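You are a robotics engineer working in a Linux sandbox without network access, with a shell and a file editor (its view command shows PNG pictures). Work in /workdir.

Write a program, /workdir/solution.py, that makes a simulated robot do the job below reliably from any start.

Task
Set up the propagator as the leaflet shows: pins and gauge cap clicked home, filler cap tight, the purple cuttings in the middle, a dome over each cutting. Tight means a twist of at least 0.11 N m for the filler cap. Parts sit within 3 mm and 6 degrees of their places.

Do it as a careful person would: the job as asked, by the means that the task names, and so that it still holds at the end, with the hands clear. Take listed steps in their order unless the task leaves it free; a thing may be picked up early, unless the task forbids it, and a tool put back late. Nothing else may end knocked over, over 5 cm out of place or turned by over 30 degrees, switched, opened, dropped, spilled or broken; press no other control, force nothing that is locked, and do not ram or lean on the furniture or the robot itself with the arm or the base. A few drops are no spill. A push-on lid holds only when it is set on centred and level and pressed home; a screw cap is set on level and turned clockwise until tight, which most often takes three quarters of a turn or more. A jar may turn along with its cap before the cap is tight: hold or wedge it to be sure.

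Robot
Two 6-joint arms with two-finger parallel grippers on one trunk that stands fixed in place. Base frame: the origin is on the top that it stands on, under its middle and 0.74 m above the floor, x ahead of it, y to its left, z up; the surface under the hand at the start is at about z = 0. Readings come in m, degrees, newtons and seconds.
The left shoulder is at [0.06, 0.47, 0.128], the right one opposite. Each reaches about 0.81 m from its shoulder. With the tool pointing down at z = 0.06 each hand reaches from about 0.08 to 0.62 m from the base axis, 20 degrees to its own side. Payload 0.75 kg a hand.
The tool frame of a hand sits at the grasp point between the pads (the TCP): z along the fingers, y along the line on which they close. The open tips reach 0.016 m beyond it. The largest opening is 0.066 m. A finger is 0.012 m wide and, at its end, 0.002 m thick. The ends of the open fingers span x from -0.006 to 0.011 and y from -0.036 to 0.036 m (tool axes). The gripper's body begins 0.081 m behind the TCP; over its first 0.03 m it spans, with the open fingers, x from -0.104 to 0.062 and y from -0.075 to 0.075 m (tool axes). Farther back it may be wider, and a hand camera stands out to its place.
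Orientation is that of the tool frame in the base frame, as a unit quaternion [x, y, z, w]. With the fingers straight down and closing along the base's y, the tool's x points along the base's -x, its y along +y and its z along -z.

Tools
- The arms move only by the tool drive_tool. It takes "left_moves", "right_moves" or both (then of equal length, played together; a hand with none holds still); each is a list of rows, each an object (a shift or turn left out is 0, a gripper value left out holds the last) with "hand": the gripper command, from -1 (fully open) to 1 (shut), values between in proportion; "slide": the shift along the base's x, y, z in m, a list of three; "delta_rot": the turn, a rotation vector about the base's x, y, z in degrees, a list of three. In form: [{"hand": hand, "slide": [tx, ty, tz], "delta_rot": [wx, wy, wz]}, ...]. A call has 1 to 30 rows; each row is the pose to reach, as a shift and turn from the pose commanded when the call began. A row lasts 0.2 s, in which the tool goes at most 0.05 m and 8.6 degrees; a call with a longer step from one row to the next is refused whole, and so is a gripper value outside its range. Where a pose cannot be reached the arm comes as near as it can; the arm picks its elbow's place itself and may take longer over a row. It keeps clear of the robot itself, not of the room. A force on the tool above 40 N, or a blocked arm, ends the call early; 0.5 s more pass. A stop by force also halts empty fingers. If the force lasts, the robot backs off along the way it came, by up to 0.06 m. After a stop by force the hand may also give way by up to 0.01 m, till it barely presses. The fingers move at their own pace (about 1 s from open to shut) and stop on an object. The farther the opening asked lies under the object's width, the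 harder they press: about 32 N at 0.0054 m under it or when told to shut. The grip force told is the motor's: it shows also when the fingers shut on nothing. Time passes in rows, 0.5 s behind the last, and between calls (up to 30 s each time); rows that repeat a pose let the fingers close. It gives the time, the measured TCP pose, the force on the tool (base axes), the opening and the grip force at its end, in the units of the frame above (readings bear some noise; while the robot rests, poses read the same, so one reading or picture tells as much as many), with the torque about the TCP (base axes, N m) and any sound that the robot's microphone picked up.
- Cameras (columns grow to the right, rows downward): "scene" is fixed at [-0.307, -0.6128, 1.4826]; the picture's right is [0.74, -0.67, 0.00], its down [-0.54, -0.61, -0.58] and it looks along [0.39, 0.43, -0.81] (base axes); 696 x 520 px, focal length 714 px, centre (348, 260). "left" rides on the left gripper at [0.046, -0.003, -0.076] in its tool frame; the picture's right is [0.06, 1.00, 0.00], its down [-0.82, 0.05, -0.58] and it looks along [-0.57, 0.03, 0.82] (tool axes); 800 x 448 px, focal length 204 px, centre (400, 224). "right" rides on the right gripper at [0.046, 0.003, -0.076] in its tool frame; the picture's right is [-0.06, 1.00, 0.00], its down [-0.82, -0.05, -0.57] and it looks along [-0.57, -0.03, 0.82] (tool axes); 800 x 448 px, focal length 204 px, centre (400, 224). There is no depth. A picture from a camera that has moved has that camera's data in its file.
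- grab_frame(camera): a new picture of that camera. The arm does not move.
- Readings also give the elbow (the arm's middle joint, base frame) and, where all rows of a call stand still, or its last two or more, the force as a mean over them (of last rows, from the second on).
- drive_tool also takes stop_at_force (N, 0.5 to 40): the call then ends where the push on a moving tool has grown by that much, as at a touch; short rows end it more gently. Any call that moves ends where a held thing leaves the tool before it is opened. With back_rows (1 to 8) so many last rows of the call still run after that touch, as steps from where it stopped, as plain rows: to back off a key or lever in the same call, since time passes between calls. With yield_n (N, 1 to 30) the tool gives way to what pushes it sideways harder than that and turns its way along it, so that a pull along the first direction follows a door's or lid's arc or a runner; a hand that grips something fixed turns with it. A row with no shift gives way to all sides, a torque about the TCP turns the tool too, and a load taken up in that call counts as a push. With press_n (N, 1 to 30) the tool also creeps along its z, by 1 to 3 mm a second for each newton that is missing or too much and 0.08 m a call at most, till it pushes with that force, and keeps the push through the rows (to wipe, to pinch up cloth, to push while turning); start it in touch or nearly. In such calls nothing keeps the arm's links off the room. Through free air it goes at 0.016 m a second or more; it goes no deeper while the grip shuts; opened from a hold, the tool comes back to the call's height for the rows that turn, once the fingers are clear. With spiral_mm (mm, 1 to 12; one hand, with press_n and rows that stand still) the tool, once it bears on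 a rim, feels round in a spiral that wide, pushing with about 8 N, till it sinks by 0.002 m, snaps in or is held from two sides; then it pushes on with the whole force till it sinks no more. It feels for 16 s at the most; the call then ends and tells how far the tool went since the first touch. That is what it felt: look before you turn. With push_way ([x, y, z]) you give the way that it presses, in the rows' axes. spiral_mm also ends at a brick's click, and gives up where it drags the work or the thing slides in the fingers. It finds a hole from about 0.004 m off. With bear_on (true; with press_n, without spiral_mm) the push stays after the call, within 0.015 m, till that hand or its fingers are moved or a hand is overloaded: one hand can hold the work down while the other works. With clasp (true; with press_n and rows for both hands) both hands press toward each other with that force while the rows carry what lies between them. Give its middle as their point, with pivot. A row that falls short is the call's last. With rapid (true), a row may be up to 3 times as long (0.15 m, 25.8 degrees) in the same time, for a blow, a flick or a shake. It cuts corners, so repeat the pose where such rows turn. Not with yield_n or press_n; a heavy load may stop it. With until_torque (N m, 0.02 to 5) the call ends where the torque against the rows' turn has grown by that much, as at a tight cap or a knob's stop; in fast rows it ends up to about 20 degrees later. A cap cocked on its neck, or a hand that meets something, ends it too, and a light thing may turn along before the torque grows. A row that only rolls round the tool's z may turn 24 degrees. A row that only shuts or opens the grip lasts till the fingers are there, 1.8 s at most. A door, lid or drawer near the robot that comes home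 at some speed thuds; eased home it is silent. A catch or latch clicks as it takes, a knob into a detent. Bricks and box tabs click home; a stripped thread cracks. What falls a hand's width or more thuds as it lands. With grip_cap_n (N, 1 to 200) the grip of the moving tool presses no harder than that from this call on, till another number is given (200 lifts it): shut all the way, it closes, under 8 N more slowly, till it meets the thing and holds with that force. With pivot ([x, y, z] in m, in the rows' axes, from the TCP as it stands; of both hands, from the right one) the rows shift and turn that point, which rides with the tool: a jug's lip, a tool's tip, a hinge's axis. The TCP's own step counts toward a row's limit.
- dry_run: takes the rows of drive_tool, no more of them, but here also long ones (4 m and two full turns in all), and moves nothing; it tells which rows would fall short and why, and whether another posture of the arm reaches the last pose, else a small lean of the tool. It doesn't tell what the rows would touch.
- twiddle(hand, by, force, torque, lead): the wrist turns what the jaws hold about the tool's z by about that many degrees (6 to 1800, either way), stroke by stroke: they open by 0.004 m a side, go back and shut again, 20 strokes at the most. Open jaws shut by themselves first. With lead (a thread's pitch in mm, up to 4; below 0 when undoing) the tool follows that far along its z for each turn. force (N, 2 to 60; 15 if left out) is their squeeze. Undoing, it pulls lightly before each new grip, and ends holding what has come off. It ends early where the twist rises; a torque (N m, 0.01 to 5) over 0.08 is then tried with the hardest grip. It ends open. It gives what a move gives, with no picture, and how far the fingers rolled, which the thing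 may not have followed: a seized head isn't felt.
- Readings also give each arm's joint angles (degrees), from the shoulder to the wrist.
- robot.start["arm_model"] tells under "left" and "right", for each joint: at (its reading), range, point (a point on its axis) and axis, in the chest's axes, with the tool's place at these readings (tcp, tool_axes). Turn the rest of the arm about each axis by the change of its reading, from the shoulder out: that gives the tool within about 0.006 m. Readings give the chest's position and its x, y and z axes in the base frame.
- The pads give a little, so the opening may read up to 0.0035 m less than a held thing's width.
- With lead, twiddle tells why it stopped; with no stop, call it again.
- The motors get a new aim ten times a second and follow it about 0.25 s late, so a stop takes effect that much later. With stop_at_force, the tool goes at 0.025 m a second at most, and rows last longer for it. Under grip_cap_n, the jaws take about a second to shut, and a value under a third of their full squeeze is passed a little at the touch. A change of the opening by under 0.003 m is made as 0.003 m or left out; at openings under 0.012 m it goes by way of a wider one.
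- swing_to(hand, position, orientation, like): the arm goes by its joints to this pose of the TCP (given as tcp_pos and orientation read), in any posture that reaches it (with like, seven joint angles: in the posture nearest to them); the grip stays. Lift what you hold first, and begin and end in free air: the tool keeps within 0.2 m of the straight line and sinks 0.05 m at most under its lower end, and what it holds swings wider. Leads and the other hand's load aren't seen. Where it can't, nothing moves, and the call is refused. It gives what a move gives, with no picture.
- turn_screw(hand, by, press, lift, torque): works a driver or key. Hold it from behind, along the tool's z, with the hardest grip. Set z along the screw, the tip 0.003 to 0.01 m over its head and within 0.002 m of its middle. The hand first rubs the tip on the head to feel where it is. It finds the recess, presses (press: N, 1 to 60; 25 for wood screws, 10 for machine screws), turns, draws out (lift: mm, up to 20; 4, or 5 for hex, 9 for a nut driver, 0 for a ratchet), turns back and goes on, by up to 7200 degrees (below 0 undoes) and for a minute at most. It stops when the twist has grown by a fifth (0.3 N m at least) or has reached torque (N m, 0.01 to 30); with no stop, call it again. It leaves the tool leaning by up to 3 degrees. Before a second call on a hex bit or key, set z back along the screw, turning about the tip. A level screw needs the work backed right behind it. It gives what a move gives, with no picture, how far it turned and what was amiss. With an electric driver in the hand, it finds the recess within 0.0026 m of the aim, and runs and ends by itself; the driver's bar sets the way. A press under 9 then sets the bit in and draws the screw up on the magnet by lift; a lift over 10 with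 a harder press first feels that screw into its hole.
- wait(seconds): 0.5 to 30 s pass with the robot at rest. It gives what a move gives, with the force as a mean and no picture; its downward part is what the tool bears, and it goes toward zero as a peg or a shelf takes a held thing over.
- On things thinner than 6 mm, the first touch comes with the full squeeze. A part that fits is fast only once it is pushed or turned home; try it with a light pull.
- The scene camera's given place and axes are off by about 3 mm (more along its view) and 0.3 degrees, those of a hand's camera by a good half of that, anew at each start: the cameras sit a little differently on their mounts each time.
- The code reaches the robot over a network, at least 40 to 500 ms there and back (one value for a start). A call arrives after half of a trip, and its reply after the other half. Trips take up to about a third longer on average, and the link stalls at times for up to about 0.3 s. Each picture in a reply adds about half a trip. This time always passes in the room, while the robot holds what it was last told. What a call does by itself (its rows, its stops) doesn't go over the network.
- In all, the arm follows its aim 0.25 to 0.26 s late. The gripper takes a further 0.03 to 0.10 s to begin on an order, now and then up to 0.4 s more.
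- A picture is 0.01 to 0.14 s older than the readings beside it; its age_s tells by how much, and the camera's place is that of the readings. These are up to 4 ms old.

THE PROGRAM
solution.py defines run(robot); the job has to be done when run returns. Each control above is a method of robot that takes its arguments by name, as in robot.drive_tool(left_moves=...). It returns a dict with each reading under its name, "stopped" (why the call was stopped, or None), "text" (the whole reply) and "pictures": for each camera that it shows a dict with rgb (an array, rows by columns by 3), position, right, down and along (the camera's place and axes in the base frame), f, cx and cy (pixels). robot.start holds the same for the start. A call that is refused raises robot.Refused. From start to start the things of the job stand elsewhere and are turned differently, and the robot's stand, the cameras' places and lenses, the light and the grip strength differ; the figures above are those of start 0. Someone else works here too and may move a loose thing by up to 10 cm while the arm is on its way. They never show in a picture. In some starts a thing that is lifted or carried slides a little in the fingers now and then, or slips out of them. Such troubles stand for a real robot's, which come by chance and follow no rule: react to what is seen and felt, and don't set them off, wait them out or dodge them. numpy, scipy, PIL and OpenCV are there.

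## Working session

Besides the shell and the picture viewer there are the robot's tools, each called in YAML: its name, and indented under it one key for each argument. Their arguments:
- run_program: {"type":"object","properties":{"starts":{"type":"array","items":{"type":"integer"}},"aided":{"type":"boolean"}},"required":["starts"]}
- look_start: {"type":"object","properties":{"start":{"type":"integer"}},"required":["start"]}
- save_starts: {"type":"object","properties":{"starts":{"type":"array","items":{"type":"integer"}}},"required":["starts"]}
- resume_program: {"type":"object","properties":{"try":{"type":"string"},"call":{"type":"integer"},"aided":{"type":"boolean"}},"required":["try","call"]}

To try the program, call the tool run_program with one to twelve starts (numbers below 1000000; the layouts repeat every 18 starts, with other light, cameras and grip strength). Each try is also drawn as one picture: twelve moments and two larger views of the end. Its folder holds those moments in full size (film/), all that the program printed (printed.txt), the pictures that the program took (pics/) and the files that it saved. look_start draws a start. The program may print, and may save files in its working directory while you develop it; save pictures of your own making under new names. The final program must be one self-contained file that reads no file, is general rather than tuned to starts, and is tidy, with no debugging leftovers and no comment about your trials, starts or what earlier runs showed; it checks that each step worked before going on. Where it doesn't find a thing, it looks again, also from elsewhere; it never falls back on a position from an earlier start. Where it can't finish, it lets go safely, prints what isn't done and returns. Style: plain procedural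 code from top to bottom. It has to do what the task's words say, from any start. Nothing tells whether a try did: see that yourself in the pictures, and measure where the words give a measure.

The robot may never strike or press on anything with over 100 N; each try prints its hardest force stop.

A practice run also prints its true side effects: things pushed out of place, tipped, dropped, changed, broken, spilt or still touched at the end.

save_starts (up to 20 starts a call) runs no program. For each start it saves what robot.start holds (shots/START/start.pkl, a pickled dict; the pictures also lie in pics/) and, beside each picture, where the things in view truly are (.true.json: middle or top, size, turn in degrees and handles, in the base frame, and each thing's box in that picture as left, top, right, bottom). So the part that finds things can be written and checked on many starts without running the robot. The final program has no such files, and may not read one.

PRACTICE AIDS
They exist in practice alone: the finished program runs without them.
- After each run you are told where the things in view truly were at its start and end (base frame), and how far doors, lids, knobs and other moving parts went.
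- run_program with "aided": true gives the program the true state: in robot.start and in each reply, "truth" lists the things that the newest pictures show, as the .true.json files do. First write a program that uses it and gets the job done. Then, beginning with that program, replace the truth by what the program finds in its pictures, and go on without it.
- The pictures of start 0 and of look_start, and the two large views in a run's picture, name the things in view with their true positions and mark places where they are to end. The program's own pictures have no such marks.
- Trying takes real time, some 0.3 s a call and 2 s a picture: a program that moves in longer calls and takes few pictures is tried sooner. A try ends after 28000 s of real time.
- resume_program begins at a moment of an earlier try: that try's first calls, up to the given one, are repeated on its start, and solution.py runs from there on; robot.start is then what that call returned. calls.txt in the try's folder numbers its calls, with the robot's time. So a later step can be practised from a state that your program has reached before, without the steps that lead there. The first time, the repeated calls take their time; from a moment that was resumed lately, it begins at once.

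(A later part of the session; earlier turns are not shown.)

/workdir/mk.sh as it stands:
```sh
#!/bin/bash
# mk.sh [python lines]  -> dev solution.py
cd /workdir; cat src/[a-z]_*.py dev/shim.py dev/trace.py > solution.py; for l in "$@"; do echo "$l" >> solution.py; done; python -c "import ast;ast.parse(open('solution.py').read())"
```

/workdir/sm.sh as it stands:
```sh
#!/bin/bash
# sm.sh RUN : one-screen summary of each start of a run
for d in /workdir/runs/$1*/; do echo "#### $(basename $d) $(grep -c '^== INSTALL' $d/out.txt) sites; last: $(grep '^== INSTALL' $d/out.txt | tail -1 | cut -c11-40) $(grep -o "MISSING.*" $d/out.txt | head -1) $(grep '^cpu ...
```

```bash
cd /workdir && cat src/f_job.py
```

```text
# ---------------------------------------------------------------- looking round

# The tool's x, y, z, yaw and lean for a round of pictures of the whole table.
SURVEY = {
    'right': [(0.25, 0, 0.22, 90, 15), (0.3, -0.05, 0.2, 45, 20), (0.27, -0.05, 0.24, 0, 0), (0.15, -0.14, 0.22, 0, -10),
              (0.12, -0.22, 0.18, 75, 0), (0.18, -0.2, 0.2, 120, 0), (0.33, -0.25, 0.2, 90, 0), (0.48, -0.2, 0.19, 150, 0),
              (0.42, -0.08, 0.2, 70, 15), (0.38, -0.14, 0.2, 0, 0), (0.46, -0.2, 0.2, 0, 15), (0.42, -0.3, 0.2, -20, 10)],
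    'left': [(0.27, 0.2, 0.2, 0, 0), (0.16, 0.2, 0.22, 0, -10), (0.2, 0.17, 0.2, -90, 0), (0.32, 0.1, 0.18, -60, 15),
             (0.38, 0.2, 0.22, 0, 0), (0.46, 0.22, 0.2, 0, 15), (0.36, 0.3, 0.2, -100, 0), (0.1, 0.2, 0.18, 0, 0),
             (0.14, 0.24, 0.18, -180, 0), (0.26, 0.33, 0.18, -140, -10), (0.3, 0.45, 0.22, -90, 0),
             (0.28, 0.6, 0.18, -90, 0), (0.45, 0.6, 0.18, -90, 0), (0.43, 0.5, 0.22, 0, 0), (0.28, 0.52, 0.22, 0, 0),
             (0.35, 0.5, 0.2, 80, 0)]}


def pictures_from(hand, tools):
    views = []
    make_way_for(hand)
    grip(hand, MAX_OPENING)
    for tool in tools:
        while clearance(height_maps(), apply(tool, gripper_points(MAX_OPENING))) < 20 * MM and tool[2, 3] < 0.3:
            tool = shifted(tool, UP * 0.02)
        try:
            travel(hand, tool)
        except Setback:
            pass
        views.append(look(hand))
        world['open view'][hand] = views[-1]
    return views


def survey(turned=0):
    return [view for hand, stations in SURVEY.items() for view in pictures_from(
        hand, [pose((x, y, z), tool_axes(yaw + turned, lean)) for x, y, z, yaw, lean in stations])]


def look_around(spot):
    """Pictures of one spot from four sides, as far as the nearer arm gets there."""
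    hand, stations = min(HANDS, key=lambda hand: norm(spot - SHOULDER[hand])), []
    height = 0.17 + np.clip(spot[2] - 0.06, 0, 0.05)
    ways = [turn(UP * bearing * DEG)[:, 0] for bearing in range(0, 360, 30)]
    around = spot + np.mgrid[-1:2:2, -1:2:2, -1:2:2].reshape(3, -1).T * 0.015
    for offset, yaw in [(reach * way, yaw) for reach in (0.05, 0.1, 0.16) for way in ways for yaw in range(0, 360, 30)]:
        tool = pose([*(spot + offset)[:2], height], tool_axes(yaw))
        joints = joints_for(hand, tool)
        if comfortable(joints) and min(norm((tool[:3, 3] - foot)[:2]) for foot in (SHOULDER[hand], 0)) > 0.17:
            view = dict(world['open view'][hand], joints=joints)
            camera = camera_pose(view)
            if sample(view['free'], project(view, camera, around)[0]).all():
                stations.append((camera[:2, 3] - spot[:2], joints[5], tool))
    chosen = {min(range(len(stations)), key=lambda k: norm(stations[k][0] - 0.13 * way[:2]) + 0.01 * abs(stations[k][1]))
              for way in ways[::3] if stations}
    return pictures_from(hand, [stations[k][2] for k in sorted(chosen, key=lambda k: stations[k][1])])


def sight(view, part, *doubts, least=0.5, caution=0.05):
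    """Find a part in a view, allowing in turn for each of these doubts about its pose. The best fit is kept, but one
    that needs the larger doubts has to be better by the caution. Returns None if too little of the part is in view."""
    if len(part_edges(part, view)['pixels']) < (30 if part['kind'] == 'deck' else 15):
        return None
    start, best, slots = remember(), (least, None), part['slots']
    for k, sigma in enumerate(doubts[:1] + doubts):
        handicap = 0.05 * k + (caution - 0.05) * (k > 1)
        if best[0] > 0.95 - handicap:
            break
        loosen(slots, sigma)
        spread = world['cov'][np.ix_(slots, slots)] + 1e-10 * np.eye(6)
        share, change = match(view, part, rough=k > 0) or 0, (world['mean'] - start[0])[slots]
        merit = share - handicap - 0.01 * max(change @ np.linalg.solve(spread, change) - 9, 0)
        if merit > best[0]:
            best = merit, remember()
        recall(start)
    if best[1]:
        recall(best[1])
    return bool(best[1])


def forget(part):
    world['parts'] = [other for other in world['parts'] if other is not part]


def still_there(part, views):
    nearest, memory = clearest_views(part, views, 3), remember()
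    shares = [match(view, part, least=2) for view in nearest]
    recall(memory)
    shares = [share for share in shares if share is not None]
    return len(shares) < 2 or max(shares) > 0.35


def search(kind, suspect=None, turned=0):
    """Look again: round the last known place of a part that gave trouble, or else all over the table."""
    spot = middle(suspect) if suspect else None
    views = look_around(spot) if suspect else survey(turned)
    for part in world['parts']:
        if part is suspect or not part['done'] and (not suspect or norm(middle(part) - spot) < 0.15) \
                and not still_there(part, views):
            forget(part)
    known = len(world['parts'])
    find_parts(views, missing_kinds(), spot, [(kind, part_pose(suspect), doubt(2, 2, 3, 3))] if suspect else [])
    for part in world['parts'][known:]:
        for view in clearest_views(part, views, 4):
            begin_view(view)
            match(view, part, (2, 1.5), least=0.5)
        around = np.hypot(TABLE_X[:, None] - middle(part)[0], TABLE_Y - middle(part)[1]) < RADIUS[part['kind']] + 15 * MM
        world['room'][around] = np.minimum(world['room'][around], RACK_HEIGHT * in_rack(part['kind'], own_pose(part)))


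def find_base():
    """If the trough has been lost from sight: find it, or the deck on it, at its new place."""
    if world['base lost']:
        base = (placed('deck') + placed('trough'))[0]
        old, views = part_pose(base), look_around(middle(base))
        guesses = [(base['kind'], old, doubt(1, 0.05, 0.1, 0.3))] + sightings(views, [base['kind']], middle(base), old[2, 3])
        quality, frame = max([try_sighting(*guess, views) for guess in guesses if guess[1][:3, 0] @ old[:3, 0] > 0],
                             key=lambda entry: entry[0])
        require(quality > 0.3, 'the trough is not to be seen')
        set_part(base, frame, doubt(2, 0.05, 0.1, 1))
        watch_base(clearest_views(base, views, 1)[0])


# ---------------------------------------------------------------- taking and setting down

# For each kind (mm): how well it is lined up, how far above its final place it counts as in, and where it is let go.
FIT = {'deck': (1.0, 3.5, 0.5), 'pin': (0.6, 17.5, 9), 'filler cap': (0.7, 8, 3), 'tube': (0.6, 47, 1.5),
       'float': (0.8, 65, 2), 'gauge cap': (0.6, 6.5, 3), 'pot': (1.5, 6, 1), 'cutting': (1.5, 8, 3), 'dome': (0.9, 5.5, 1)}
# How far a part may be seen from its final place: sideways and upwards (mm), and in tilt (degrees).
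LIMITS = np.array([2.5, 2.5, 5])
# The rise in torque over that of the free thread at which the filler cap counts as tight (N m).
TIGHT = 0.16


def placed(kind):
    return [part for part in of_kind(kind) if part['done']]


def site_pose(site):
    """Where the leaflet wants a part: on the trough for the deck, and on the deck for everything else."""
    return part_pose(placed('trough' if site[0] == 'deck' else 'deck')[0]) @ seat(site)


def watch_base(view):
    """Measure the trough again, or the deck once that is on it; all that is in place goes along with it."""
    base = (placed('deck') + placed('trough'))[0]
    doubts = doubt(0.3, 0.05, 0.02, 0.1), doubt(1.5, 0.5, 0.05, 0.5), doubt(5, 0.1, 0.05, 2)
    world['base lost'] = sight(view, base, *doubts, least=0.4 if base['kind'] == 'deck' else 0.6) is False
    require(not world['base lost'], 'the trough has moved')
    for part in world['parts']:
        if part['done'] and part is not base:
            frame = site_pose(part['site']) if 'site' in part else shifted(part_pose(base), -UP * base['site'][2] * MM)
            set_part(part, frame, doubt(0.5, 0.5, 0.5, 1))


def grip_doubt(part, across, along, pivot):
    """How a held part may be off: across the pads and along its own axis (mm), and pivoted between them (degrees)."""
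    held = own_pose(part)
    turns = jacobian(apply(held, UP * HOLD[part['kind']][0] * MM), np.eye(3), held[:3, 3])
    shifts = np.column_stack([np.diag([across, across / 3, across]), held[:3, 2] * along]) * MM
    return np.hstack([np.vstack([shifts, 0 * shifts]), turns * [across * 0.7, pivot, across * 0.7] * DEG])


def sight_held(view, part):
    """Measure a held part. It is slow to be thought to have shifted, unless it has met something."""
    doubts = [grip_doubt(part, *sizes) for sizes in ((0.1, 0.1, 0.2), (0.7, 2.5, 6), (1.5, 6, 18))]
    return sight(view, part, *doubts, least=0.3, caution=0.05 if part['caught'] else 0.2)


def leaves_in_hand(view, part, half):
    """A patch of the picture around the leaves of a held cutting, bright where they are."""
    centre = project(view, camera_pose(view), apply(pose_in_view(part, view), UP * 0.066))[0]
    return cv2.getRectSubPix(cv2.GaussianBlur(likeness(view, 'leaf'), (0, 0), 2), (2 * half, 2 * half), centre.tolist())


def follow_leaves(view, part):
    """A cutting's dark plug shows too poorly in the fingers, so a slide is told by its leaves, which also sway a little."""
    fits = cv2.matchTemplate(leaves_in_hand(view, part, 85), part['leaves'], cv2.TM_CCOEFF_NORMED)
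    _, fit, _, corner = cv2.minMaxLoc(fits)
    shift = np.array(corner) - 30
    if fit > 0.55 and norm(shift) > 8:
        high, low = project(view, camera_pose(view), apply(pose_in_view(part, view), [UP * 0.066, UP * 0.065]))[0]
        slide = np.clip(shift @ (low - high) / norm(low - high) ** 2, 0, 7)
        part['frame'] = shifted(part['frame'], -slide * MM * own_pose(part)[:3, 2])
        part['leaves'] = leaves_in_hand(view, part, 55)
        shift = shift - slide * (low - high)
    return fit > 0.55 and norm(shift) < 10


def still_gripping(part):
    return world['reply'][part['hand'] + '_width'] > HOLD[part['kind']][1] * MM / 2


def check_held(view, part):
    require(still_gripping(part), f'the {part["kind"]} has slipped out')
    seen = follow_leaves(view, part) if part['kind'] == 'cutting' else sight_held(view, part) is not False
    require(seen, f'the {part["kind"]} has shifted in the fingers')


def take_hold(hand, part, take):
    kind = part['kind']
    _, width, squeeze = HOLD[kind]
    tilted = part_pose(part)[2, 2] < 0.85
    doubts = [doubt(across, 0.05, 0.05, across * (2 if tilted else 0.3)) for across in (0.5, 4)]

    def tool():
        return off_the_table(squared(part) @ take)

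    def is_there(least):
        view = look(hand)
        return sight(view, part, *doubts, least=least) or kind == 'cutting' and leaf_shares(part, [view]).max() > 0.7

    hover = apply(part_pose(part), hull_points(kind))[:, 2].max() - apply(tool(), UP * TIP)[2] + 15 * MM
    grip(hand, width * MM + SPARE_OPENING)
    travel(hand, shifted(tool(), UP * hover))
    require(is_there(0.5), f'the {kind} is not where it was')
    settle(hand, shifted(tool(), UP * (hover - 8 * MM)), 2 * MM, (0, 0))
    require(descend(hand, shifted(tool(), UP * 2.5 * MM)), f'the fingers do not get down to the {kind}')
    require(is_there(0.4), f'the {kind} has moved')
    for higher in (0, 2 * MM):
        grip(hand, width * MM + SPARE_OPENING)
        settle(hand, shifted(tool(), UP * higher), 1.3 * MM, [0] * 6, upright=1)
        excess = grip(hand, 0, squeeze) / MM - width
        if excess < 2:
            break
    require(-(10 if kind == 'cutting' else 4.5) < excess < 2, f'the fingers missed the {kind}')
    held = inverse(tool_pose(hand)) @ part_pose(part)
    part.update(origin=(part_pose(part), tool_pose(hand)), caught=False)
    set_part(part, shifted(held, [0, -apply(held, UP * HOLD[kind][0] * MM)[1], 0]), np.zeros(6), hand)
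    loosen(part['slots'], grip_doubt(part, 0.6, 0.3, 2))
    if kind == 'cutting':
        part['leaves'] = leaves_in_hand(look(hand), part, 55)


def pick(hand, part, take):
    take_hold(hand, part, take)
    rise(hand, 0.04 if in_rack(part['kind'], part['origin'][0]) else 0.025, 0.01)
    require(still_gripping(part), f'the {part["kind"]} has slipped out')
    if part['kind'] != 'float':
        check_held(look(hand), part)


def holding_at(part, frame, axes):
    """The tool's pose, turned about like these axes, that brings a held part to this pose."""
    held = own_pose(part)
    if part['kind'] == 'deck':
        return frame @ inverse(held)
    axes = turn(np.cross(axes @ held[:3, 2], frame[:3, 2])) @ axes
    return pose(frame[:3, 3] - axes @ held[:3, 3], axes)


def let_go(hand, part, frame):
    kind = part['kind']
    grip(hand, HOLD[kind][1] * MM + SPARE_OPENING)
    set_part(part, frame, doubt(0.7, 0.5, 1, 0.5))
    rise(hand, apply(frame, hull_points(kind))[:, 2].max() - apply(tool_pose(hand), UP * TIP)[2] + 30 * MM, 0.01)


def set_aside(hand, part, place, put):
    """Set the held part down on the table, or back in its rack."""
    gap = 0.035 if in_rack(part['kind'], place) else 0.012
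    travel(hand, shifted(holding_at(part, place, put[:3, :3]), UP * gap))
    view = look(hand)
    require(still_gripping(part), f'the {part["kind"]} has slipped out')
    if part['kind'] != 'cutting':
        sight_held(view, part)
    refine(view, [other for other in world['parts'] if not other['hand'] and not other['done']], 0.25)
    put = off_the_table(holding_at(part, place, put[:3, :3]))
    settle(hand, shifted(put, UP * (gap - 6 * MM)), 1 * MM)
    descend(hand, put)
    let_go(hand, part, place)


# ---------------------------------------------------------------- putting together

def watch_both(hand, part):
    view = look(hand)
    check_held(view, part)
    if placed('deck'):
        watch_base(view)


def is_in(part, site):
    off = inverse(site_pose(site)) @ part_pose(part)
    return norm(off[:2, 3]) < 3.5 * MM and off[2, 3] < FIT[part['kind']][1] * MM and off[2, 2] > np.cos(8 * DEG)


def line_up(hand, part, site, put, offset):
    """Hold the part at this offset from its final place, and correct by eye until it is there."""
    within = FIT[part['kind']][0] * MM
    for attempt in range(5):
        watch_both(hand, part)
        tool = shifted(holding_at(part, site_pose(site), put[:3, :3]), offset)
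        off = site_pose(site)[:3, 3] + offset - part_pose(part)[:3, 3]
        turned = norm(twist_to(tool_pose(hand), tool)[3:]) / (0.5 if site[0] == 'deck' else 2)
        if norm(off[:2]) < within * (1 + 0.2 * attempt) and abs(off[2]) < 3.5 * MM and turned < DEG:
            return
        settle(hand, tool, 0.9 * within, (4, 2, 0.5, -1))


def lower(hand, part, site, put, offset):
    descend(hand, shifted(holding_at(part, site_pose(site), put[:3, :3]), offset))


def insert(hand, part, site, put):
    """Bring the held part into its site, as far as it goes without force. If it catches, lift it and try again,
    also a little to each side: first along the camera's line of sight, where the eye is least sure."""
    kind = part['kind']
    _, inside, release = np.array(FIT[kind]) * MM
    gaps = np.array(GAPS[kind]) * MM
    if kind == 'deck':
        travel(hand, shifted(put, UP * 0.08 - put[:3, 0] * 0.035))
        watch_base(look(hand))
    travel(hand, shifted(holding_at(part, site_pose(site), put[:3, :3]), UP * (gaps[0] + 8 * MM)))
    for gap in gaps[:-1]:
        line_up(hand, part, site, put, UP * gap)
        lower(hand, part, site, put, UP * (gaps[-1] + 2 * MM))
    across = 1.7 * MM * unit(put[:3, 1] * [1, 1, 0])
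    along = np.cross(UP, across)
    for aside in (0 * UP, 0 * UP, along, -along, across, -across):
        line_up(hand, part, site, put, UP * gaps[-1] + aside)
        lower(hand, part, site, put, UP * max(release, inside - 5 * MM) + aside)
        watch_both(hand, part)
        if is_in(part, site):
            if inside - 5 * MM > release:
                lower(hand, part, site, put, UP * release + aside)
            if part_pose(part)[2, 3] < site_pose(site)[2, 3] + release + 7 * MM:
                return
        part['caught'] = True
        rise(hand, site_pose(site)[2, 3] + gaps[-1] + 2 * MM - part_pose(part)[2, 3], 0.01)
    raise Setback(f'the {kind} does not go in')


def screw_tight(hand, part, site):
    """Turn the cap down in quarter turns that keep clear of the pin, until the torque has risen well over the goal.
    A push from above holds the trough on the table."""
    home, torques = holding_at(part, site_pose(site), tool_pose(hand)[:3, :3]), []
    for _ in range(14):
        push(hand, shifted(home, UP * (tool_pose(hand)[2, 3] - home[2, 3] - 1 * MM)), 5)
        for _ in range(9):
            torques.append(roll(hand, 10 * DEG))
            if len(torques) > 1 and min(torques[-2:]) > np.clip(np.percentile(torques, 30), 0.05, 0.15) + TIGHT:
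                return
        move(hand, tool_pose(hand), free=False)
        grip(hand, HOLD['filler cap'][1] * MM + 8 * MM)
        settle(hand, shifted(home, UP * max(tool_pose(hand)[2, 3] - home[2, 3], 0)), 1 * MM)
        require(grip(hand, 0) > 0.025, 'the filler cap has come off')
    let_go(hand, part, site_pose(site))
    raise Setback('the filler cap does not get tight')


def fingertips_over(part, last_hand):
    """The hand and the tool's pose with which the shut fingertips rest on top of a part."""
    kind, maps = part['kind'], height_maps(part)
    top = shifted(squared(part), UP * (HEIGHT[kind] - HOLD[kind][0] * MM + TIP - PINCH[2]))
    ways = [(cost + abs(lean) / 15 + (hand != last_hand), hand, yaw, lean)
            for (hand, _), found in ways_to_hold(kind, top, maps, 0.02).items() for cost, yaw, lean in found[:2]]
    for _, hand, yaw, lean in sorted(ways):
        make_way_for(hand)
        if can_go(hand, top @ grasp(kind, yaw, lean)):
            return hand, top[:3, :3] @ tool_axes(yaw, lean)
    raise Setback(f'no hand gets to the {kind}')


def click_home(hand, part, site):
    """Push on the part's top with the shut fingertips, harder and harder until it snaps in."""
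    hand, axes = fingertips_over(part, hand)

    def touching(frame):
        return pose(apply(frame, UP * HEIGHT[part['kind']]) - axes @ [PINCH[0], 0, TIP], axes)

    grip(hand, 0)
    travel(hand, shifted(touching(part_pose(part)), UP * 0.02))
    watch_base(look(hand))
    above = max(part_pose(part)[2, 3] - site_pose(site)[2, 3], 0) + 5 * MM
    settle(hand, shifted(touching(site_pose(site)), UP * above), 1 * MM, (3, 1.5, 0))
    move(hand, touching(site_pose(site)), 0.004, free=False)
    try:
        for force in range(6, 40, 5):
            if not world['snapped']:
                push(hand, touching(site_pose(site)), force)
    except Setback:
        pass
    set_part(part, site_pose(site), doubt(0.7, 0.5, 1, 0.5))
    rise(hand, 0.03)
    return hand


def sits_right(part, site):
    off = inverse(site_pose(site)) @ part_pose(part)
    return (np.array([norm(off[:2, 3]) / MM, abs(off[2, 3]) / MM, np.arccos(min(off[2, 2], 1)) / DEG]) < LIMITS).all()


def inspect(hand, part, site):
    """See that a part which has been let go is in its place. From above, a cutting shows only its leaves."""
    grip(hand, MAX_OPENING)
    view = look(hand)
    if placed('deck'):
        watch_base(view)
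    if part['kind'] == 'cutting':
        seen = leaf_shares(part, [view])[0 if part['purple'] else 1] > 0.5
    else:
        seen = sight(view, part, doubt(0.3, 0.5, 0.3, 0.2), doubt(0.7, 4, 1.5, 0.5), doubt(4, 4, 5, 2), least=0.4)
    require(seen and sits_right(part, site), f'the {part["kind"]} does not sit right')


def bring(part, site):
    """One go at a part. Returns whether it is in its place, or has only been set aside for another grasp."""
    kind, clicks = part['kind'], part['kind'] in ('pin', 'gauge cap')
    if not clicks and kind != 'filler cap' and sits_right(part, site):
        return True
    hand, take, put, place = plan_transfer(part, site_pose(site))
    if kind == 'filler cap' and is_in(part, site):
        take_hold(hand, part, inverse(squared(part)) @ put)
    elif not (clicks and is_in(part, site)):
        pick(hand, part, take)
        if place is not None:
            set_aside(hand, part, place, put)
            return False
        world['snapped'] = False
        insert(hand, part, site, put)
    if kind == 'filler cap':
        screw_tight(hand, part, site)
    if part['hand']:
        let_go(hand, part, part_pose(part) if clicks else site_pose(site))
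    for _ in range(2):
        if clicks and not world['snapped']:
            hand = click_home(hand, part, site)
    inspect(hand, part, site)
    if clicks and not world['snapped']:
        print(f'the {kind} is pressed right down, but no snap was heard')
    return True


def way_back(part):
    """Where a held part can be put back, and the tool's pose for that: where it came from, but a cutting on the table."""
    hand, maps = part['hand'], height_maps()
    if part['kind'] == 'cutting' and part_pose(part)[2, 2] > 0.85:
        for place in resting_places(part, maps):
            for yaw in (0, 45, -45, 90, -90):
                put = holding_at(part, place, turn(UP * yaw * DEG) @ tool_pose(hand)[:3, :3])
                if (comfortable(joints_for(hand, put)) and clearance(maps, apply(put, gripper_points(0.05))) > 5 * MM
                        and can_go(hand, put)):
                    return place, put
    return part['origin']


def free_hands():
    """Put back whatever is still held, and lift both hands clear."""
    for part in [part for part in world['parts'] if part['hand']]:
        try:
            require(still_gripping(part), 'it has slipped out')
            set_aside(part['hand'], part, *way_back(part))
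        except Setback:
            set_part(part, part_pose(part), doubt(5, 5, 5, 5))
    for hand in HANDS:
        if tool_pose(hand)[2, 3] < 0.2:
            grip(hand, min(world['reply'][hand + '_width'] + 8 * MM, MAX_OPENING))
            rise(hand, 0.06, 0.01)


def install(site, suspect=None):
    """Bring a part to its site, starting over after each setback. Returns whether it is there."""
    kind, searches, known = site[0], 0, len(of_kind(site[0]))
    world['tried'] = []
    for _ in range(16):
        try:
            if suspect:
                free_hands()
                find_base()
                search(kind, suspect)
                suspect = None
            parts = [part for part in of_kind(kind) if not part['done'] and part['purple'] == ('purple' in site)]
            if not parts or len(of_kind(kind)) < known:
                if searches == 2:
                    break
                searches += 1
                search(kind, turned=25 * searches)
                continue
            suspect = min(parts, key=lambda part: norm(middle(part) - site_pose(site)[:3, 3]))
            if bring(suspect, site):
                suspect.update(done=True, site=site)
                return True
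            suspect = None
        except MISHAPS as trouble:
            print(f'{trouble}; trying again')
    return False


# The leaflet's steps: the kind of part, its place along the deck and the height of its foot (mm).
SITES = ([('deck', 0, 52)] + [('pin', x, -6.2) for x in PIN_X]
         + [('filler cap', NECK_X, 15.5), ('tube', TUBE_X, -36.2), ('float', TUBE_X, -34.2), ('gauge cap', TUBE_X, 27.8)]
         + [('pot', x, -10.2) for x in POT_X]
         + [('cutting', x, -8.2, colour) for x, colour in zip(POT_X, ('green', 'purple', 'purple', 'green'))]
         + [('dome', x, 18.6) for x in POT_X])


def prepare(robot):
    """Look over the table until the deck and the trough are found."""
    for turned in (0, 25, -25):
        reset_world()
        world.update(robot=robot, room=np.zeros((len(TABLE_X), len(TABLE_Y))))
        call('wait', seconds=0.5)
        for hand in HANDS:
            regain_aim(hand)
        understand(survey(turned))
        if of_kind('deck') and of_kind('trough'):
            of_kind('trough')[0]['done'] = True
            return
    raise Setback('the deck and the trough are not to be found')


def open_sites():
    return [site for site in SITES if not any(part.get('site') == site and part['done'] for part in world['parts'])]


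def assemble():
    for site in open_sites():
        require(install(site), f'the {site[0]} cannot be put in its place')


def check_domes():
    """The domes stand loose and close together, so see that none was disturbed by a later one."""
    views = look_around(middle(placed('deck')[0]) + UP * 0.04)
    for dome in [dome for dome in placed('dome') if not still_there(dome, views)]:
        dome['done'] = False
        require(install(dome['site'], dome), 'a dome has come off its pot')


def withdraw():
    for step in (free_hands, lambda: make_way_for('left'), lambda: make_way_for('right')):
        try:
            step()
        except MISHAPS as trouble:
            print(trouble)


def run(robot):
    try:
        prepare(robot)
        assemble()
        check_domes()
    except MISHAPS as trouble:
        print(trouble)
    withdraw()
    print('not done: ' + ', '.join(site[0] for site in open_sites()) if open_sites() else 'the propagator is set up')
```

```bash
cd /workdir && cat dev/shim.py | head -60; ./mk.sh && wc -l solution.py
```

```text
# ======== dev shim
import pickle, time, traceback, os
LOG=[];OUT=[]
def say(*a): OUT.append(' '.join(str(np.round(x,2)) if isinstance(x,(np.ndarray,float)) else str(x) for x in a))
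np.set_printoptions(suppress=True,linewidth=200)
_call=call
def call(name,**kw):
    try: r=_call(name,**kw)
    except Setback as e: say('   REFUSED',str(e)[:200]);raise
    rr={k:v for k,v in r.items() if k!='pictures'}
    LOG.append((name,kw,rr))
    extra=[l for l in r['text'].split('\n') if l and not l.startswith(('time','left_','right_','chest','left joints','right joints','taken','every row is in','stops so far'))]
    if extra: say('   [%d %s]'%(CALL0+len(LOG)-1,name),' | '.join(extra)[:330])
    return r
CALL0=0
VIEWS=[]
def snapshot(): return pickle.dumps({k:v for k,v in world.items() if k not in('robot','cache','room','reply','views','maps','open view')})
_look=look
def look(hand):
    v=_look(hand);close_view();v['n']=len(VIEWS);VIEWS.append([v,None,CALL0+len(LOG)-1]);return v
def close_view(): pass
_match=match
QUIET=[0]
def match(view,part=None,*a,**k):
    s=_match(view,part,*a,**k)
    if not QUIET[0] and 'n' in view and view['n']<len(VIEWS) and VIEWS[view['n']][0] is view: VIEWS[view['n']][1]=snapshot()
    return s
def quiet(name):
    f=globals()[name]
    def g(*a,**k):
        QUIET[0]+=1;t=time.process_time()
        try: return f(*a,**k)
        finally: QUIET[0]-=1;say('cpu',name,time.process_time()-t) if not QUIET[0] else 0
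    globals()[name]=g
for n in ('understand','find_parts'): quiet(n)
def checkpoint(tag):
    n=CALL0+len(LOG)-1;say('CHECKPOINT',tag,n)
    w={k:v for k,v in world.items() if k not in('robot','cache','reply','views','maps')};w['open view']={h:dict(v,rgb=None) for h,v in w['open view'].items()};w['room']=None if w['room'] is None else (w['room']*1e3).astype(np.int16)
    CPS[n]=pickle.dumps(w)
CPS={}
def dump():
    vs=[(dict(v,rgb=cv2.imencode('.jpg',v['rgb'][:,:,::-1],[1,98,cv2.IMWRITE_JPEG_SAMPLING_FACTOR,cv2.IMWRITE_JPEG_SAMPLING_FACTOR_444])[1],free=cv2.imencode('.png',v['free'])[1]),s,n) for v,s,n in VIEWS]
    pickle.dump(dict(log=LOG,views=vs,cps=CPS,moves=MOVES),open('dev.pkl','wb'));open('out.txt','w').write('\n'.join(OUT)+'\n')
def fix_racked():
    for p in world['parts']:
        F=own_pose(p)
        if p['kind']=='cutting' and not p['done'] and F[2,2]>.9: set_part(p,pose([*F[:2,3],.005*(abs(F[1,3]-.43)<.01)]),doubt(1,.3,1,1))
2032 solution.py
```

run_program:
  starts: [25,27,28,29,30,31]

```text
start 25: the program ran to its end; ended at 1509 s after 964 calls; force stops 0; side effects: none; picture: runs/029_start25/film.png
truly, at the start (base frame, m): propagator trough middle [0.322, 0.149, 0.03], turned -87.0 degrees; propagator deck middle [0.238, 0.138, 0.013], turned -90.0 degrees; wick pot middle [0.101, -0.07, 0.02], turned -32.0 degrees; green cutting middle [0.31, 0.378, 0.055], turned 90.0 degrees; plant dome middle [0.468, 0.297, 0.046], turned -170.0 degrees; wick pot middle [0.373, -0.11, 0.02], turned 20.0 degrees; purple cutting middle [0.165, 0.256, 0.05], turned 150.0 degrees; plant dome middle [0.411, 0.204, 0.046], turned 133.0 degrees; wick pot middle [0.366, -0.261, 0.02], turned -78.0 degrees; purple cutting middle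 [0.376, 0.378, 0.055], turned -110.0 degrees; plant dome middle [0.46, 0.095, 0.046], turned -100.0 degrees; wick pot middle [0.527, -0.149, 0.02], turned 51.0 degrees; green cutting middle [0.404, 0.278, 0.05], turned 17.0 degrees; plant dome middle [0.463, -0.006, 0.046], turned 112.0 degrees; gauge tube middle [0.255, -0.092, 0.036], turned 85.0 degrees; gauge float middle [0.403, -0.182, 0.048], turned 90.0 degrees
truly, at the end (base frame, m): propagator trough middle [0.322, 0.149, 0.03], turned -87.0 degrees; propagator deck middle [0.322, 0.149, 0.065], turned -87.0 degrees; wick pot middle [0.32, 0.179, 0.062], turned 44.0 degrees; green cutting middle [0.325, 0.064, 0.096], turned 68.0 degrees; plant dome middle [0.325, 0.064, 0.117], turned 163.0 degrees; wick pot middle [0.318, 0.237, 0.062], turned -172.0 degrees; purple cutting middle [0.32, 0.179, 0.096], turned 138.0 degrees; plant dome middle [0.318, 0.237, 0.117], turned 121.0 degrees; wick pot middle [0.325, 0.063, 0.062], turned 169.0 degrees; purple cutting middle [0.322, 0.122, 0.096], turned -168.0 degrees; plant dome middle [0.32, 0.179, 0.117], turned -98.0 degrees; wick pot middle [0.323, 0.121, 0.062], turned 54.0 degrees; green cutting middle [0.318, 0.238, 0.096], turned -25.0 degrees; plant dome middle [0.323, 0.122, 0.117], turned 99.0 degrees; gauge tube middle [0.328, 0.016, 0.052], turned 72.0 degrees; gauge float middle [0.329, 0.015, 0.063], turned 154.0 degrees
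ALL DONE

start 27: the program ran to its end; ended at 1622 s after 1109 calls; force stops 0; side effects: planter cutting broken; picture: runs/029_start27/film.png
truly, at the start (base frame, m): propagator trough middle [0.283, 0.138, 0.03], turned -90.0 degrees; propagator deck middle [0.195, 0.13, 0.013], turned -93.0 degrees; wick pot middle [0.112, -0.264, 0.02], turned 10.0 degrees; green cutting middle [0.26, 0.378, 0.055], turned 90.0 degrees; plant dome middle [0.364, 0.17, 0.046], turned 153.0 degrees; wick pot middle [0.263, -0.106, 0.02], turned -79.0 degrees; purple cutting middle [0.069, 0.322, 0.05], turned -56.0 degrees; plant dome middle [0.439, 0.18, 0.046], turned 169.0 degrees; wick pot middle [0.499, -0.174, 0.02], turned 48.0 degrees; purple cutting middle [0.326, 0.378, 0.055], turned -110.0 degrees; plant dome middle [0.415, 0.083, 0.046], turned 113.0 degrees; wick pot middle [0.036, -0.128, 0.02], turned -93.0 degrees; green cutting middle [0.391, 0.247, 0.05], turned -168.0 degrees; plant dome middle [0.4, -0.057, 0.046], turned -180.0 degrees; gauge tube middle [0.397, -0.134, 0.036], turned 30.0 degrees; gauge float middle [0.363, -0.206, 0.048], turned 93.0 degrees
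truly, at the end (base frame, m): propagator trough middle [0.283, 0.137, 0.03], turned -90.0 degrees; propagator deck middle [0.283, 0.137, 0.065], turned -90.0 degrees; wick pot middle [0.284, 0.05, 0.062], turned -155.0 degrees; green cutting middle [0.283, 0.049, 0.096], turned 29.0 degrees; plant dome middle [0.283, 0.225, 0.117], turned 154.0 degrees; wick pot middle [0.283, 0.225, 0.062], turned -64.0 degrees; purple cutting middle [0.283, 0.108, 0.096], turned -41.0 degrees; plant dome middle [0.284, 0.109, 0.117], turned 140.0 degrees; wick pot middle [0.283, 0.108, 0.062], turned 107.0 degrees; purple cutting middle [0.282, 0.168, 0.095], turned 88.0 degrees; plant dome middle [0.283, 0.168, 0.117], turned 39.0 degrees; wick pot middle [0.283, 0.167, 0.062], turned -46.0 degrees; green cutting middle [0.283, 0.224, 0.096], turned 163.0 degrees; plant dome middle [0.283, 0.05, 0.117], turned -179.0 degrees; gauge tube middle [0.283, 0.003, 0.052], turned 123.0 degrees; gauge float middle [0.283, 0.002, 0.063], turned 64.0 degrees
ALL DONE

start 28: the program ran to its end; ended at 1745 s after 1103 calls; force stops 0; side effects: none; picture: runs/029_start28/film.png
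truly, at the start (base frame, m): propagator trough middle [0.33, 0.196, 0.03], turned -86.0 degrees; propagator deck middle [0.235, 0.192, 0.013], turned -92.0 degrees; wick pot middle [0.14, 0.27, 0.02], turned 93.0 degrees; green cutting middle [0.329, 0.458, 0.055], turned 89.0 degrees; plant dome middle [0.462, 0.383, 0.046], turned 178.0 degrees; wick pot middle [0.565, -0.128, 0.02], turned 95.0 degrees; purple cutting middle [0.263, 0.458, 0.055], turned 169.0 degrees; plant dome middle [0.475, 0.273, 0.046], turned -85.0 degrees; wick pot middle [0.382, -0.04, 0.02], turned -102.0 degrees; purple cutting middle [0.395, 0.457, 0.055], turned -111.0 degrees; plant dome middle [0.487, 0.169, 0.046], turned -74.0 degrees; wick pot middle [0.482, -0.066, 0.02], turned -139.0 degrees; green cutting middle [0.461, 0.456, 0.055], turned -31.0 degrees; plant dome middle [0.467, 0.054, 0.046], turned 112.0 degrees; gauge tube middle [0.423, -0.212, 0.036], turned 144.0 degrees; gauge float middle [0.423, -0.147, 0.048], turned 89.0 degrees
truly, at the end (base frame, m): propagator trough middle [0.33, 0.196, 0.03], turned -87.0 degrees; propagator deck middle [0.33, 0.197, 0.065], turned -87.0 degrees; wick pot middle [0.325, 0.283, 0.062], turned 111.0 degrees; green cutting middle [0.325, 0.283, 0.096], turned 34.0 degrees; plant dome middle [0.335, 0.11, 0.117], turned 137.0 degrees; wick pot middle [0.335, 0.11, 0.062], turned -173.0 degrees; purple cutting middle [0.332, 0.168, 0.096], turned 85.0 degrees; plant dome middle [0.324, 0.284, 0.117], turned -97.0 degrees; wick pot middle [0.328, 0.226, 0.062], turned -96.0 degrees; purple cutting middle [0.328, 0.226, 0.096], turned -174.0 degrees; plant dome middle [0.329, 0.226, 0.117], turned -161.0 degrees; wick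 pot middle [0.332, 0.168, 0.062], turned -173.0 degrees; green cutting middle [0.335, 0.11, 0.096], turned -58.0 degrees; plant dome middle [0.333, 0.168, 0.117], turned -35.0 degrees; gauge tube middle [0.337, 0.064, 0.052], turned 157.0 degrees; gauge float middle [0.336, 0.064, 0.063], turned 71.0 degrees
ALL DONE

start 29: the program ran to its end; ended at 1636 s after 1056 calls; force stops 0; side effects: none; picture: runs/029_start29/film.png
truly, at the start (base frame, m): propagator trough middle [0.333, 0.198, 0.03], turned -89.0 degrees; propagator deck middle [0.245, 0.187, 0.013], turned -89.0 degrees; green cutting middle [0.31, 0.428, 0.055], turned 90.0 degrees; plant dome middle [0.464, 0.282, 0.046], turned -110.0 degrees; wick pot middle [0.252, -0.048, 0.02], turned 178.0 degrees; purple cutting middle [0.084, 0.33, 0.05], turned 124.0 degrees; plant dome middle [0.511, 0.51, 0.046], turned 38.0 degrees; wick pot middle [0.363, -0.024, 0.02], turned -86.0 degrees; purple cutting middle [0.376, 0.428, 0.055], turned -110.0 degrees; plant dome middle [0.464, 0.156, 0.046], turned 169.0 degrees; wick pot middle [0.487, -0.067, 0.02], turned -15.0 degrees; green cutting middle [0.442, 0.428, 0.055], turned -30.0 degrees; plant dome middle [0.47, 0.026, 0.046], turned -180.0 degrees; gauge tube middle [0.145, 0.169, 0.036], turned -156.0 degrees; gauge float middle [0.405, -0.115, 0.048], turned 96.0 degrees; deck pin middle [0.177, -0.114, 0.009], turned -138.0 degrees
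truly, at the end (base frame, m): propagator trough middle [0.333, 0.198, 0.03], turned -89.0 degrees; propagator deck middle [0.333, 0.199, 0.065], turned -89.0 degrees; wick pot middle [0.335, 0.112, 0.062], turned 19.0 degrees; green cutting middle [0.33, 0.286, 0.096], turned 72.0 degrees; plant dome middle [0.33, 0.286, 0.117], turned -109.0 degrees; wick pot middle [0.332, 0.228, 0.062], turned -151.0 degrees; purple cutting middle [0.334, 0.169, 0.096], turned 140.0 degrees; plant dome middle [0.336, 0.112, 0.117], turned -21.0 degrees; wick pot middle [0.33, 0.286, 0.062], turned -102.0 degrees; purple cutting middle [0.333, 0.227, 0.096], turned 160.0 degrees; plant dome middle [0.332, 0.227, 0.117], turned 170.0 degrees; wick pot middle [0.334, 0.169, 0.062], turned 46.0 degrees; green cutting middle [0.334, 0.111, 0.096], turned -118.0 degrees; plant dome middle [0.333, 0.17, 0.117], turned -179.0 degrees; deck pin middle [0.329, 0.364, 0.065], turned -99.0 degrees; gauge cap middle [0.335, 0.065, 0.106], turned 166.0 degrees
ALL DONE

start 30: the program ran to its end; ended at 2174 s after 1546 calls; force stops 1, the hardest at 53 N; side effects: none; picture: runs/029_start30/film.png
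truly, at the start (base frame, m): propagator trough middle [0.345, 0.16, 0.03], turned -91.0 degrees; propagator deck middle [0.249, 0.053, 0.013], turned 87.0 degrees; wick pot middle [0.485, -0.253, 0.02], turned 90.0 degrees; green cutting middle [0.31, 0.378, 0.055], turned 90.0 degrees; plant dome middle [0.448, 0.269, 0.046], turned -151.0 degrees; wick pot middle [0.044, -0.121, 0.02], turned -6.0 degrees; purple cutting middle [0.244, 0.378, 0.055], turned 170.0 degrees; plant dome middle [0.444, 0.186, 0.046], turned 175.0 degrees; wick pot middle [0.421, -0.113, 0.02], turned 94.0 degrees; purple cutting middle [0.376, 0.378, 0.055], turned -110.0 degrees; plant dome middle [0.422, 0.095, 0.046], turned 93.0 degrees; wick pot middle [0.561, -0.211, 0.02], turned -62.0 degrees; green cutting middle [0.542, 0.391, 0.05], turned 39.0 degrees; plant dome middle [0.486, 0.006, 0.046], turned 131.0 degrees; gauge tube middle [0.412, -0.03, 0.036], turned -132.0 degrees; gauge float middle [0.418, -0.188, 0.048], turned 87.0 degrees
truly, at the end (base frame, m): propagator trough middle [0.346, 0.16, 0.03], turned -91.0 degrees; propagator deck middle [0.346, 0.159, 0.065], turned -91.0 degrees; wick pot middle [0.344, 0.072, 0.062], turned -91.0 degrees; green cutting middle [0.349, 0.245, 0.096], turned 59.0 degrees; plant dome middle [0.348, 0.246, 0.117], turned -151.0 degrees; wick pot middle [0.347, 0.189, 0.062], turned 38.0 degrees; purple cutting middle [0.344, 0.131, 0.096], turned -62.0 degrees; plant dome middle [0.346, 0.19, 0.117], turned 159.0 degrees; wick pot middle [0.349, 0.246, 0.062], turned 4.0 degrees; purple cutting middle [0.346, 0.188, 0.096], turned 114.0 degrees; plant dome middle [0.346, 0.131, 0.117], turned 92.0 degrees; wick pot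 middle [0.345, 0.131, 0.062], turned -179.0 degrees; green cutting middle [0.344, 0.072, 0.096], turned -51.0 degrees; plant dome middle [0.343, 0.072, 0.117], turned 130.0 degrees; gauge tube middle [0.344, 0.025, 0.052], turned -171.0 degrees; gauge float middle [0.343, 0.025, 0.063], turned 65.0 degrees
ALL DONE

start 31: the program ran to its end; ended at 1231 s after 762 calls; force stops 0; side effects: none; picture: runs/029_start31/film.png
truly, at the start (base frame, m): propagator trough middle [0.299, 0.146, 0.03], turned -89.0 degrees; propagator deck middle [0.193, 0.133, 0.013], turned 87.0 degrees; wick pot middle [0.009, 0.105, 0.02], turned 169.0 degrees; green cutting middle [0.27, 0.371, 0.055], turned 89.0 degrees; plant dome middle [0.394, 0.194, 0.046], turned 163.0 degrees; wick pot middle [0.168, -0.108, 0.02], turned 107.0 degrees; purple cutting middle [0.07, 0.331, 0.05], turned 103.0 degrees; plant dome middle [0.344, 0.445, 0.046], turned 154.0 degrees; wick pot middle [0.423, -0.226, 0.02], turned 133.0 degrees; purple cutting middle [0.336, 0.371, 0.055], turned -111.0 degrees; plant dome middle [0.419, 0.118, 0.046], turned 106.0 degrees; wick pot middle [0.418, -0.147, 0.02], turned -77.0 degrees; green cutting middle [0.402, 0.37, 0.055], turned -31.0 degrees; plant dome middle [0.405, -0.003, 0.046], turned 26.0 degrees; gauge tube middle [0.14, -0.177, 0.036], turned 165.0 degrees; gauge float middle [0.334, -0.181, 0.048], turned 89.0 degrees
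truly, at the end (base frame, m): propagator trough middle [0.299, 0.146, 0.03], turned -89.0 degrees; propagator deck middle [0.299, 0.146, 0.065], turned -89.0 degrees; wick pot middle [0.009, 0.105, 0.02], turned 169.0 degrees; green cutting middle [0.27, 0.371, 0.055], turned 89.0 degrees; plant dome middle [0.394, 0.194, 0.046], turned 163.0 degrees; wick pot middle [0.168, -0.108, 0.02], turned 107.0 degrees; purple cutting middle [0.07, 0.331, 0.05], turned 103.0 degrees; plant dome middle [0.344, 0.445, 0.046], turned 154.0 degrees; wick pot middle [0.423, -0.226, 0.02], turned 133.0 degrees; purple cutting middle [0.336, 0.371, 0.055], turned -111.0 degrees; plant dome middle [0.419, 0.118, 0.046], turned 106.0 degrees; wick pot middle [0.418, -0.147, 0.02], turned -77.0 degrees; green cutting middle [0.402, 0.37, 0.055], turned -31.0 degrees; plant dome middle [0.405, -0.003, 0.046], turned 26.0 degrees; gauge tube middle [0.302, 0.011, 0.052], turned -127.0 degrees; deck pin middle [0.296, 0.312, 0.065], turned -102.0 degrees
```

```bash
cd /workdir && ./sm.sh 029 14
```

```text
#### 029_start25 19 sites; last:  ('dome', 87, 18.6) MISSING [] cpu 137.98
#### 029_start27 19 sites; last:  ('dome', 87, 18.6) MISSING [] cpu 155.16
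!! 136 v36 the pin is not where it was; trying again
  BLOCKED 185 [-1.3, 3.4, -2.8]
  BLOCKED 197 [-1.0, 2.8, -1.1]
  BLOCKED 209 [-1.3, 1.8, -1.1]
  BLOCKED 803 [3.9, -2.3, -0.2]
!! 803 v144 the fingers do not get down to the cutting; trying again
#### 029_start28 19 sites; last:  ('dome', 87, 18.6) MISSING [] cpu 152.38
   [275 drive_tool] left hand out of reach, approached as far as the arm can: row 2 (row 2: the arm would meet the robot's body; s
!! 276 v57 the left arm did not get through; trying again
   [303 drive_tool] left hand out of reach, approached as far as the arm can: row 1 (row 1: the arm would meet the robot's body; s
!! 304 v63 the left arm did not get through; trying again
#### 029_start29 19 sites; last:  ('dome', 87, 18.6) MISSING [] cpu 142.39
#### 029_start30 19 sites; last:  ('dome', 87, 18.6) MISSING [] cpu 191.72
   [235 drive_tool] stopped in row 1 (right hand): the force on the tool passed its limit at 53 N (the readings are from after the
!! 715 v118 the gauge cap does not go in; trying again
   [935 drive_tool] stopped in row 3 (left hand): the held thing left the tool; the commanded pose is now the measured one
!! 935 v155 the fingers missed the pot; trying again
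  BLOCKED 962 [3.0, -10.1, -2.3]
!! 962 v160 the fingers do not get down to the pot; trying again
  BLOCKED 989 [-1.7, 1.5, -6.1]
!! 989 v165 the fingers do not get down to the pot; trying again
!! 1213 v207 the cutting has shifted in the fingers; trying again
  LEG 1214 left [-27.59  20.    20.  ]
#### 029_start31 7 sites; last:  ('gauge cap', 134, 27.8) MISSING [] cpu 147.93
  BLOCKED 276 [0.0, -2.9, -2.4]
  BLOCKED 292 [0.6, -3.3, -2.7]
!! 507 v84 there is no clear grasp on the gauge cap; trying again
!! 522 v88 there is no clear grasp on the gauge cap; trying again
!! 539 v92 there is no clear grasp on the gauge cap; trying again
!! 556 v96 there is no clear grasp on the gauge cap; trying again
!! 573 v100 there is no clear grasp on the gauge cap; trying again
!! 590 v104 there is no clear grasp on the gauge cap; trying again
!! 607 v108 there is no clear grasp on the gauge cap; trying again
!! 624 v112 there is no clear grasp on the gauge cap; trying again
!! 641 v116 there is no clear grasp on the gauge cap; trying again
!! 658 v120 there is no clear grasp on the gauge cap; trying again
!! 675 v124 there is no clear grasp on the gauge cap; trying again
!! 692 v128 there is no clear grasp on the gauge cap; trying again
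```

```bash
cd /workdir && cat o.sh; grep -n "INSTALL" runs/029_start27/out.txt; grep -n "BLOCKED 803" runs/029_start27/out.txt; cat runs/029_start27/printed.txt | tail -5
```

```text
#!/bin/bash
# o.sh RUN [first line] [count]
cat /workdir/runs/$1*/out.txt | grep -v "^PARTS\|^CHECK\|^cpu\|^end_sh\|^    \+[~^a-z]" | cut -c1-${W:-330} | tail -n +${2:-1} | head -${3:-110}
6:== INSTALL ('deck', 0, 52)
13:== INSTALL ('pin', -166, -6.2)
41:== INSTALL ('pin', 166, -6.2)
58:== INSTALL ('filler cap', -134, 15.5)
79:== INSTALL ('tube', 134, -36.2)
87:== INSTALL ('float', 134, -34.2)
96:== INSTALL ('gauge cap', 134, 27.8)
113:== INSTALL ('pot', -87, -10.2)
120:== INSTALL ('pot', -29, -10.2)
129:== INSTALL ('pot', 29, -10.2)
136:== INSTALL ('pot', 87, -10.2)
143:== INSTALL ('cutting', -87, -8.2, 'green')
150:== INSTALL ('cutting', -29, -8.2, 'purple')
165:== INSTALL ('cutting', 29, -8.2, 'purple')
172:== INSTALL ('cutting', 87, -8.2, 'green')
182:== INSTALL ('dome', -87, 18.6)
191:== INSTALL ('dome', -29, 18.6)
201:== INSTALL ('dome', 29, 18.6)
211:== INSTALL ('dome', 87, 18.6)
153:  BLOCKED 803 [3.9, -2.3, -0.2]
ALL DONE
```

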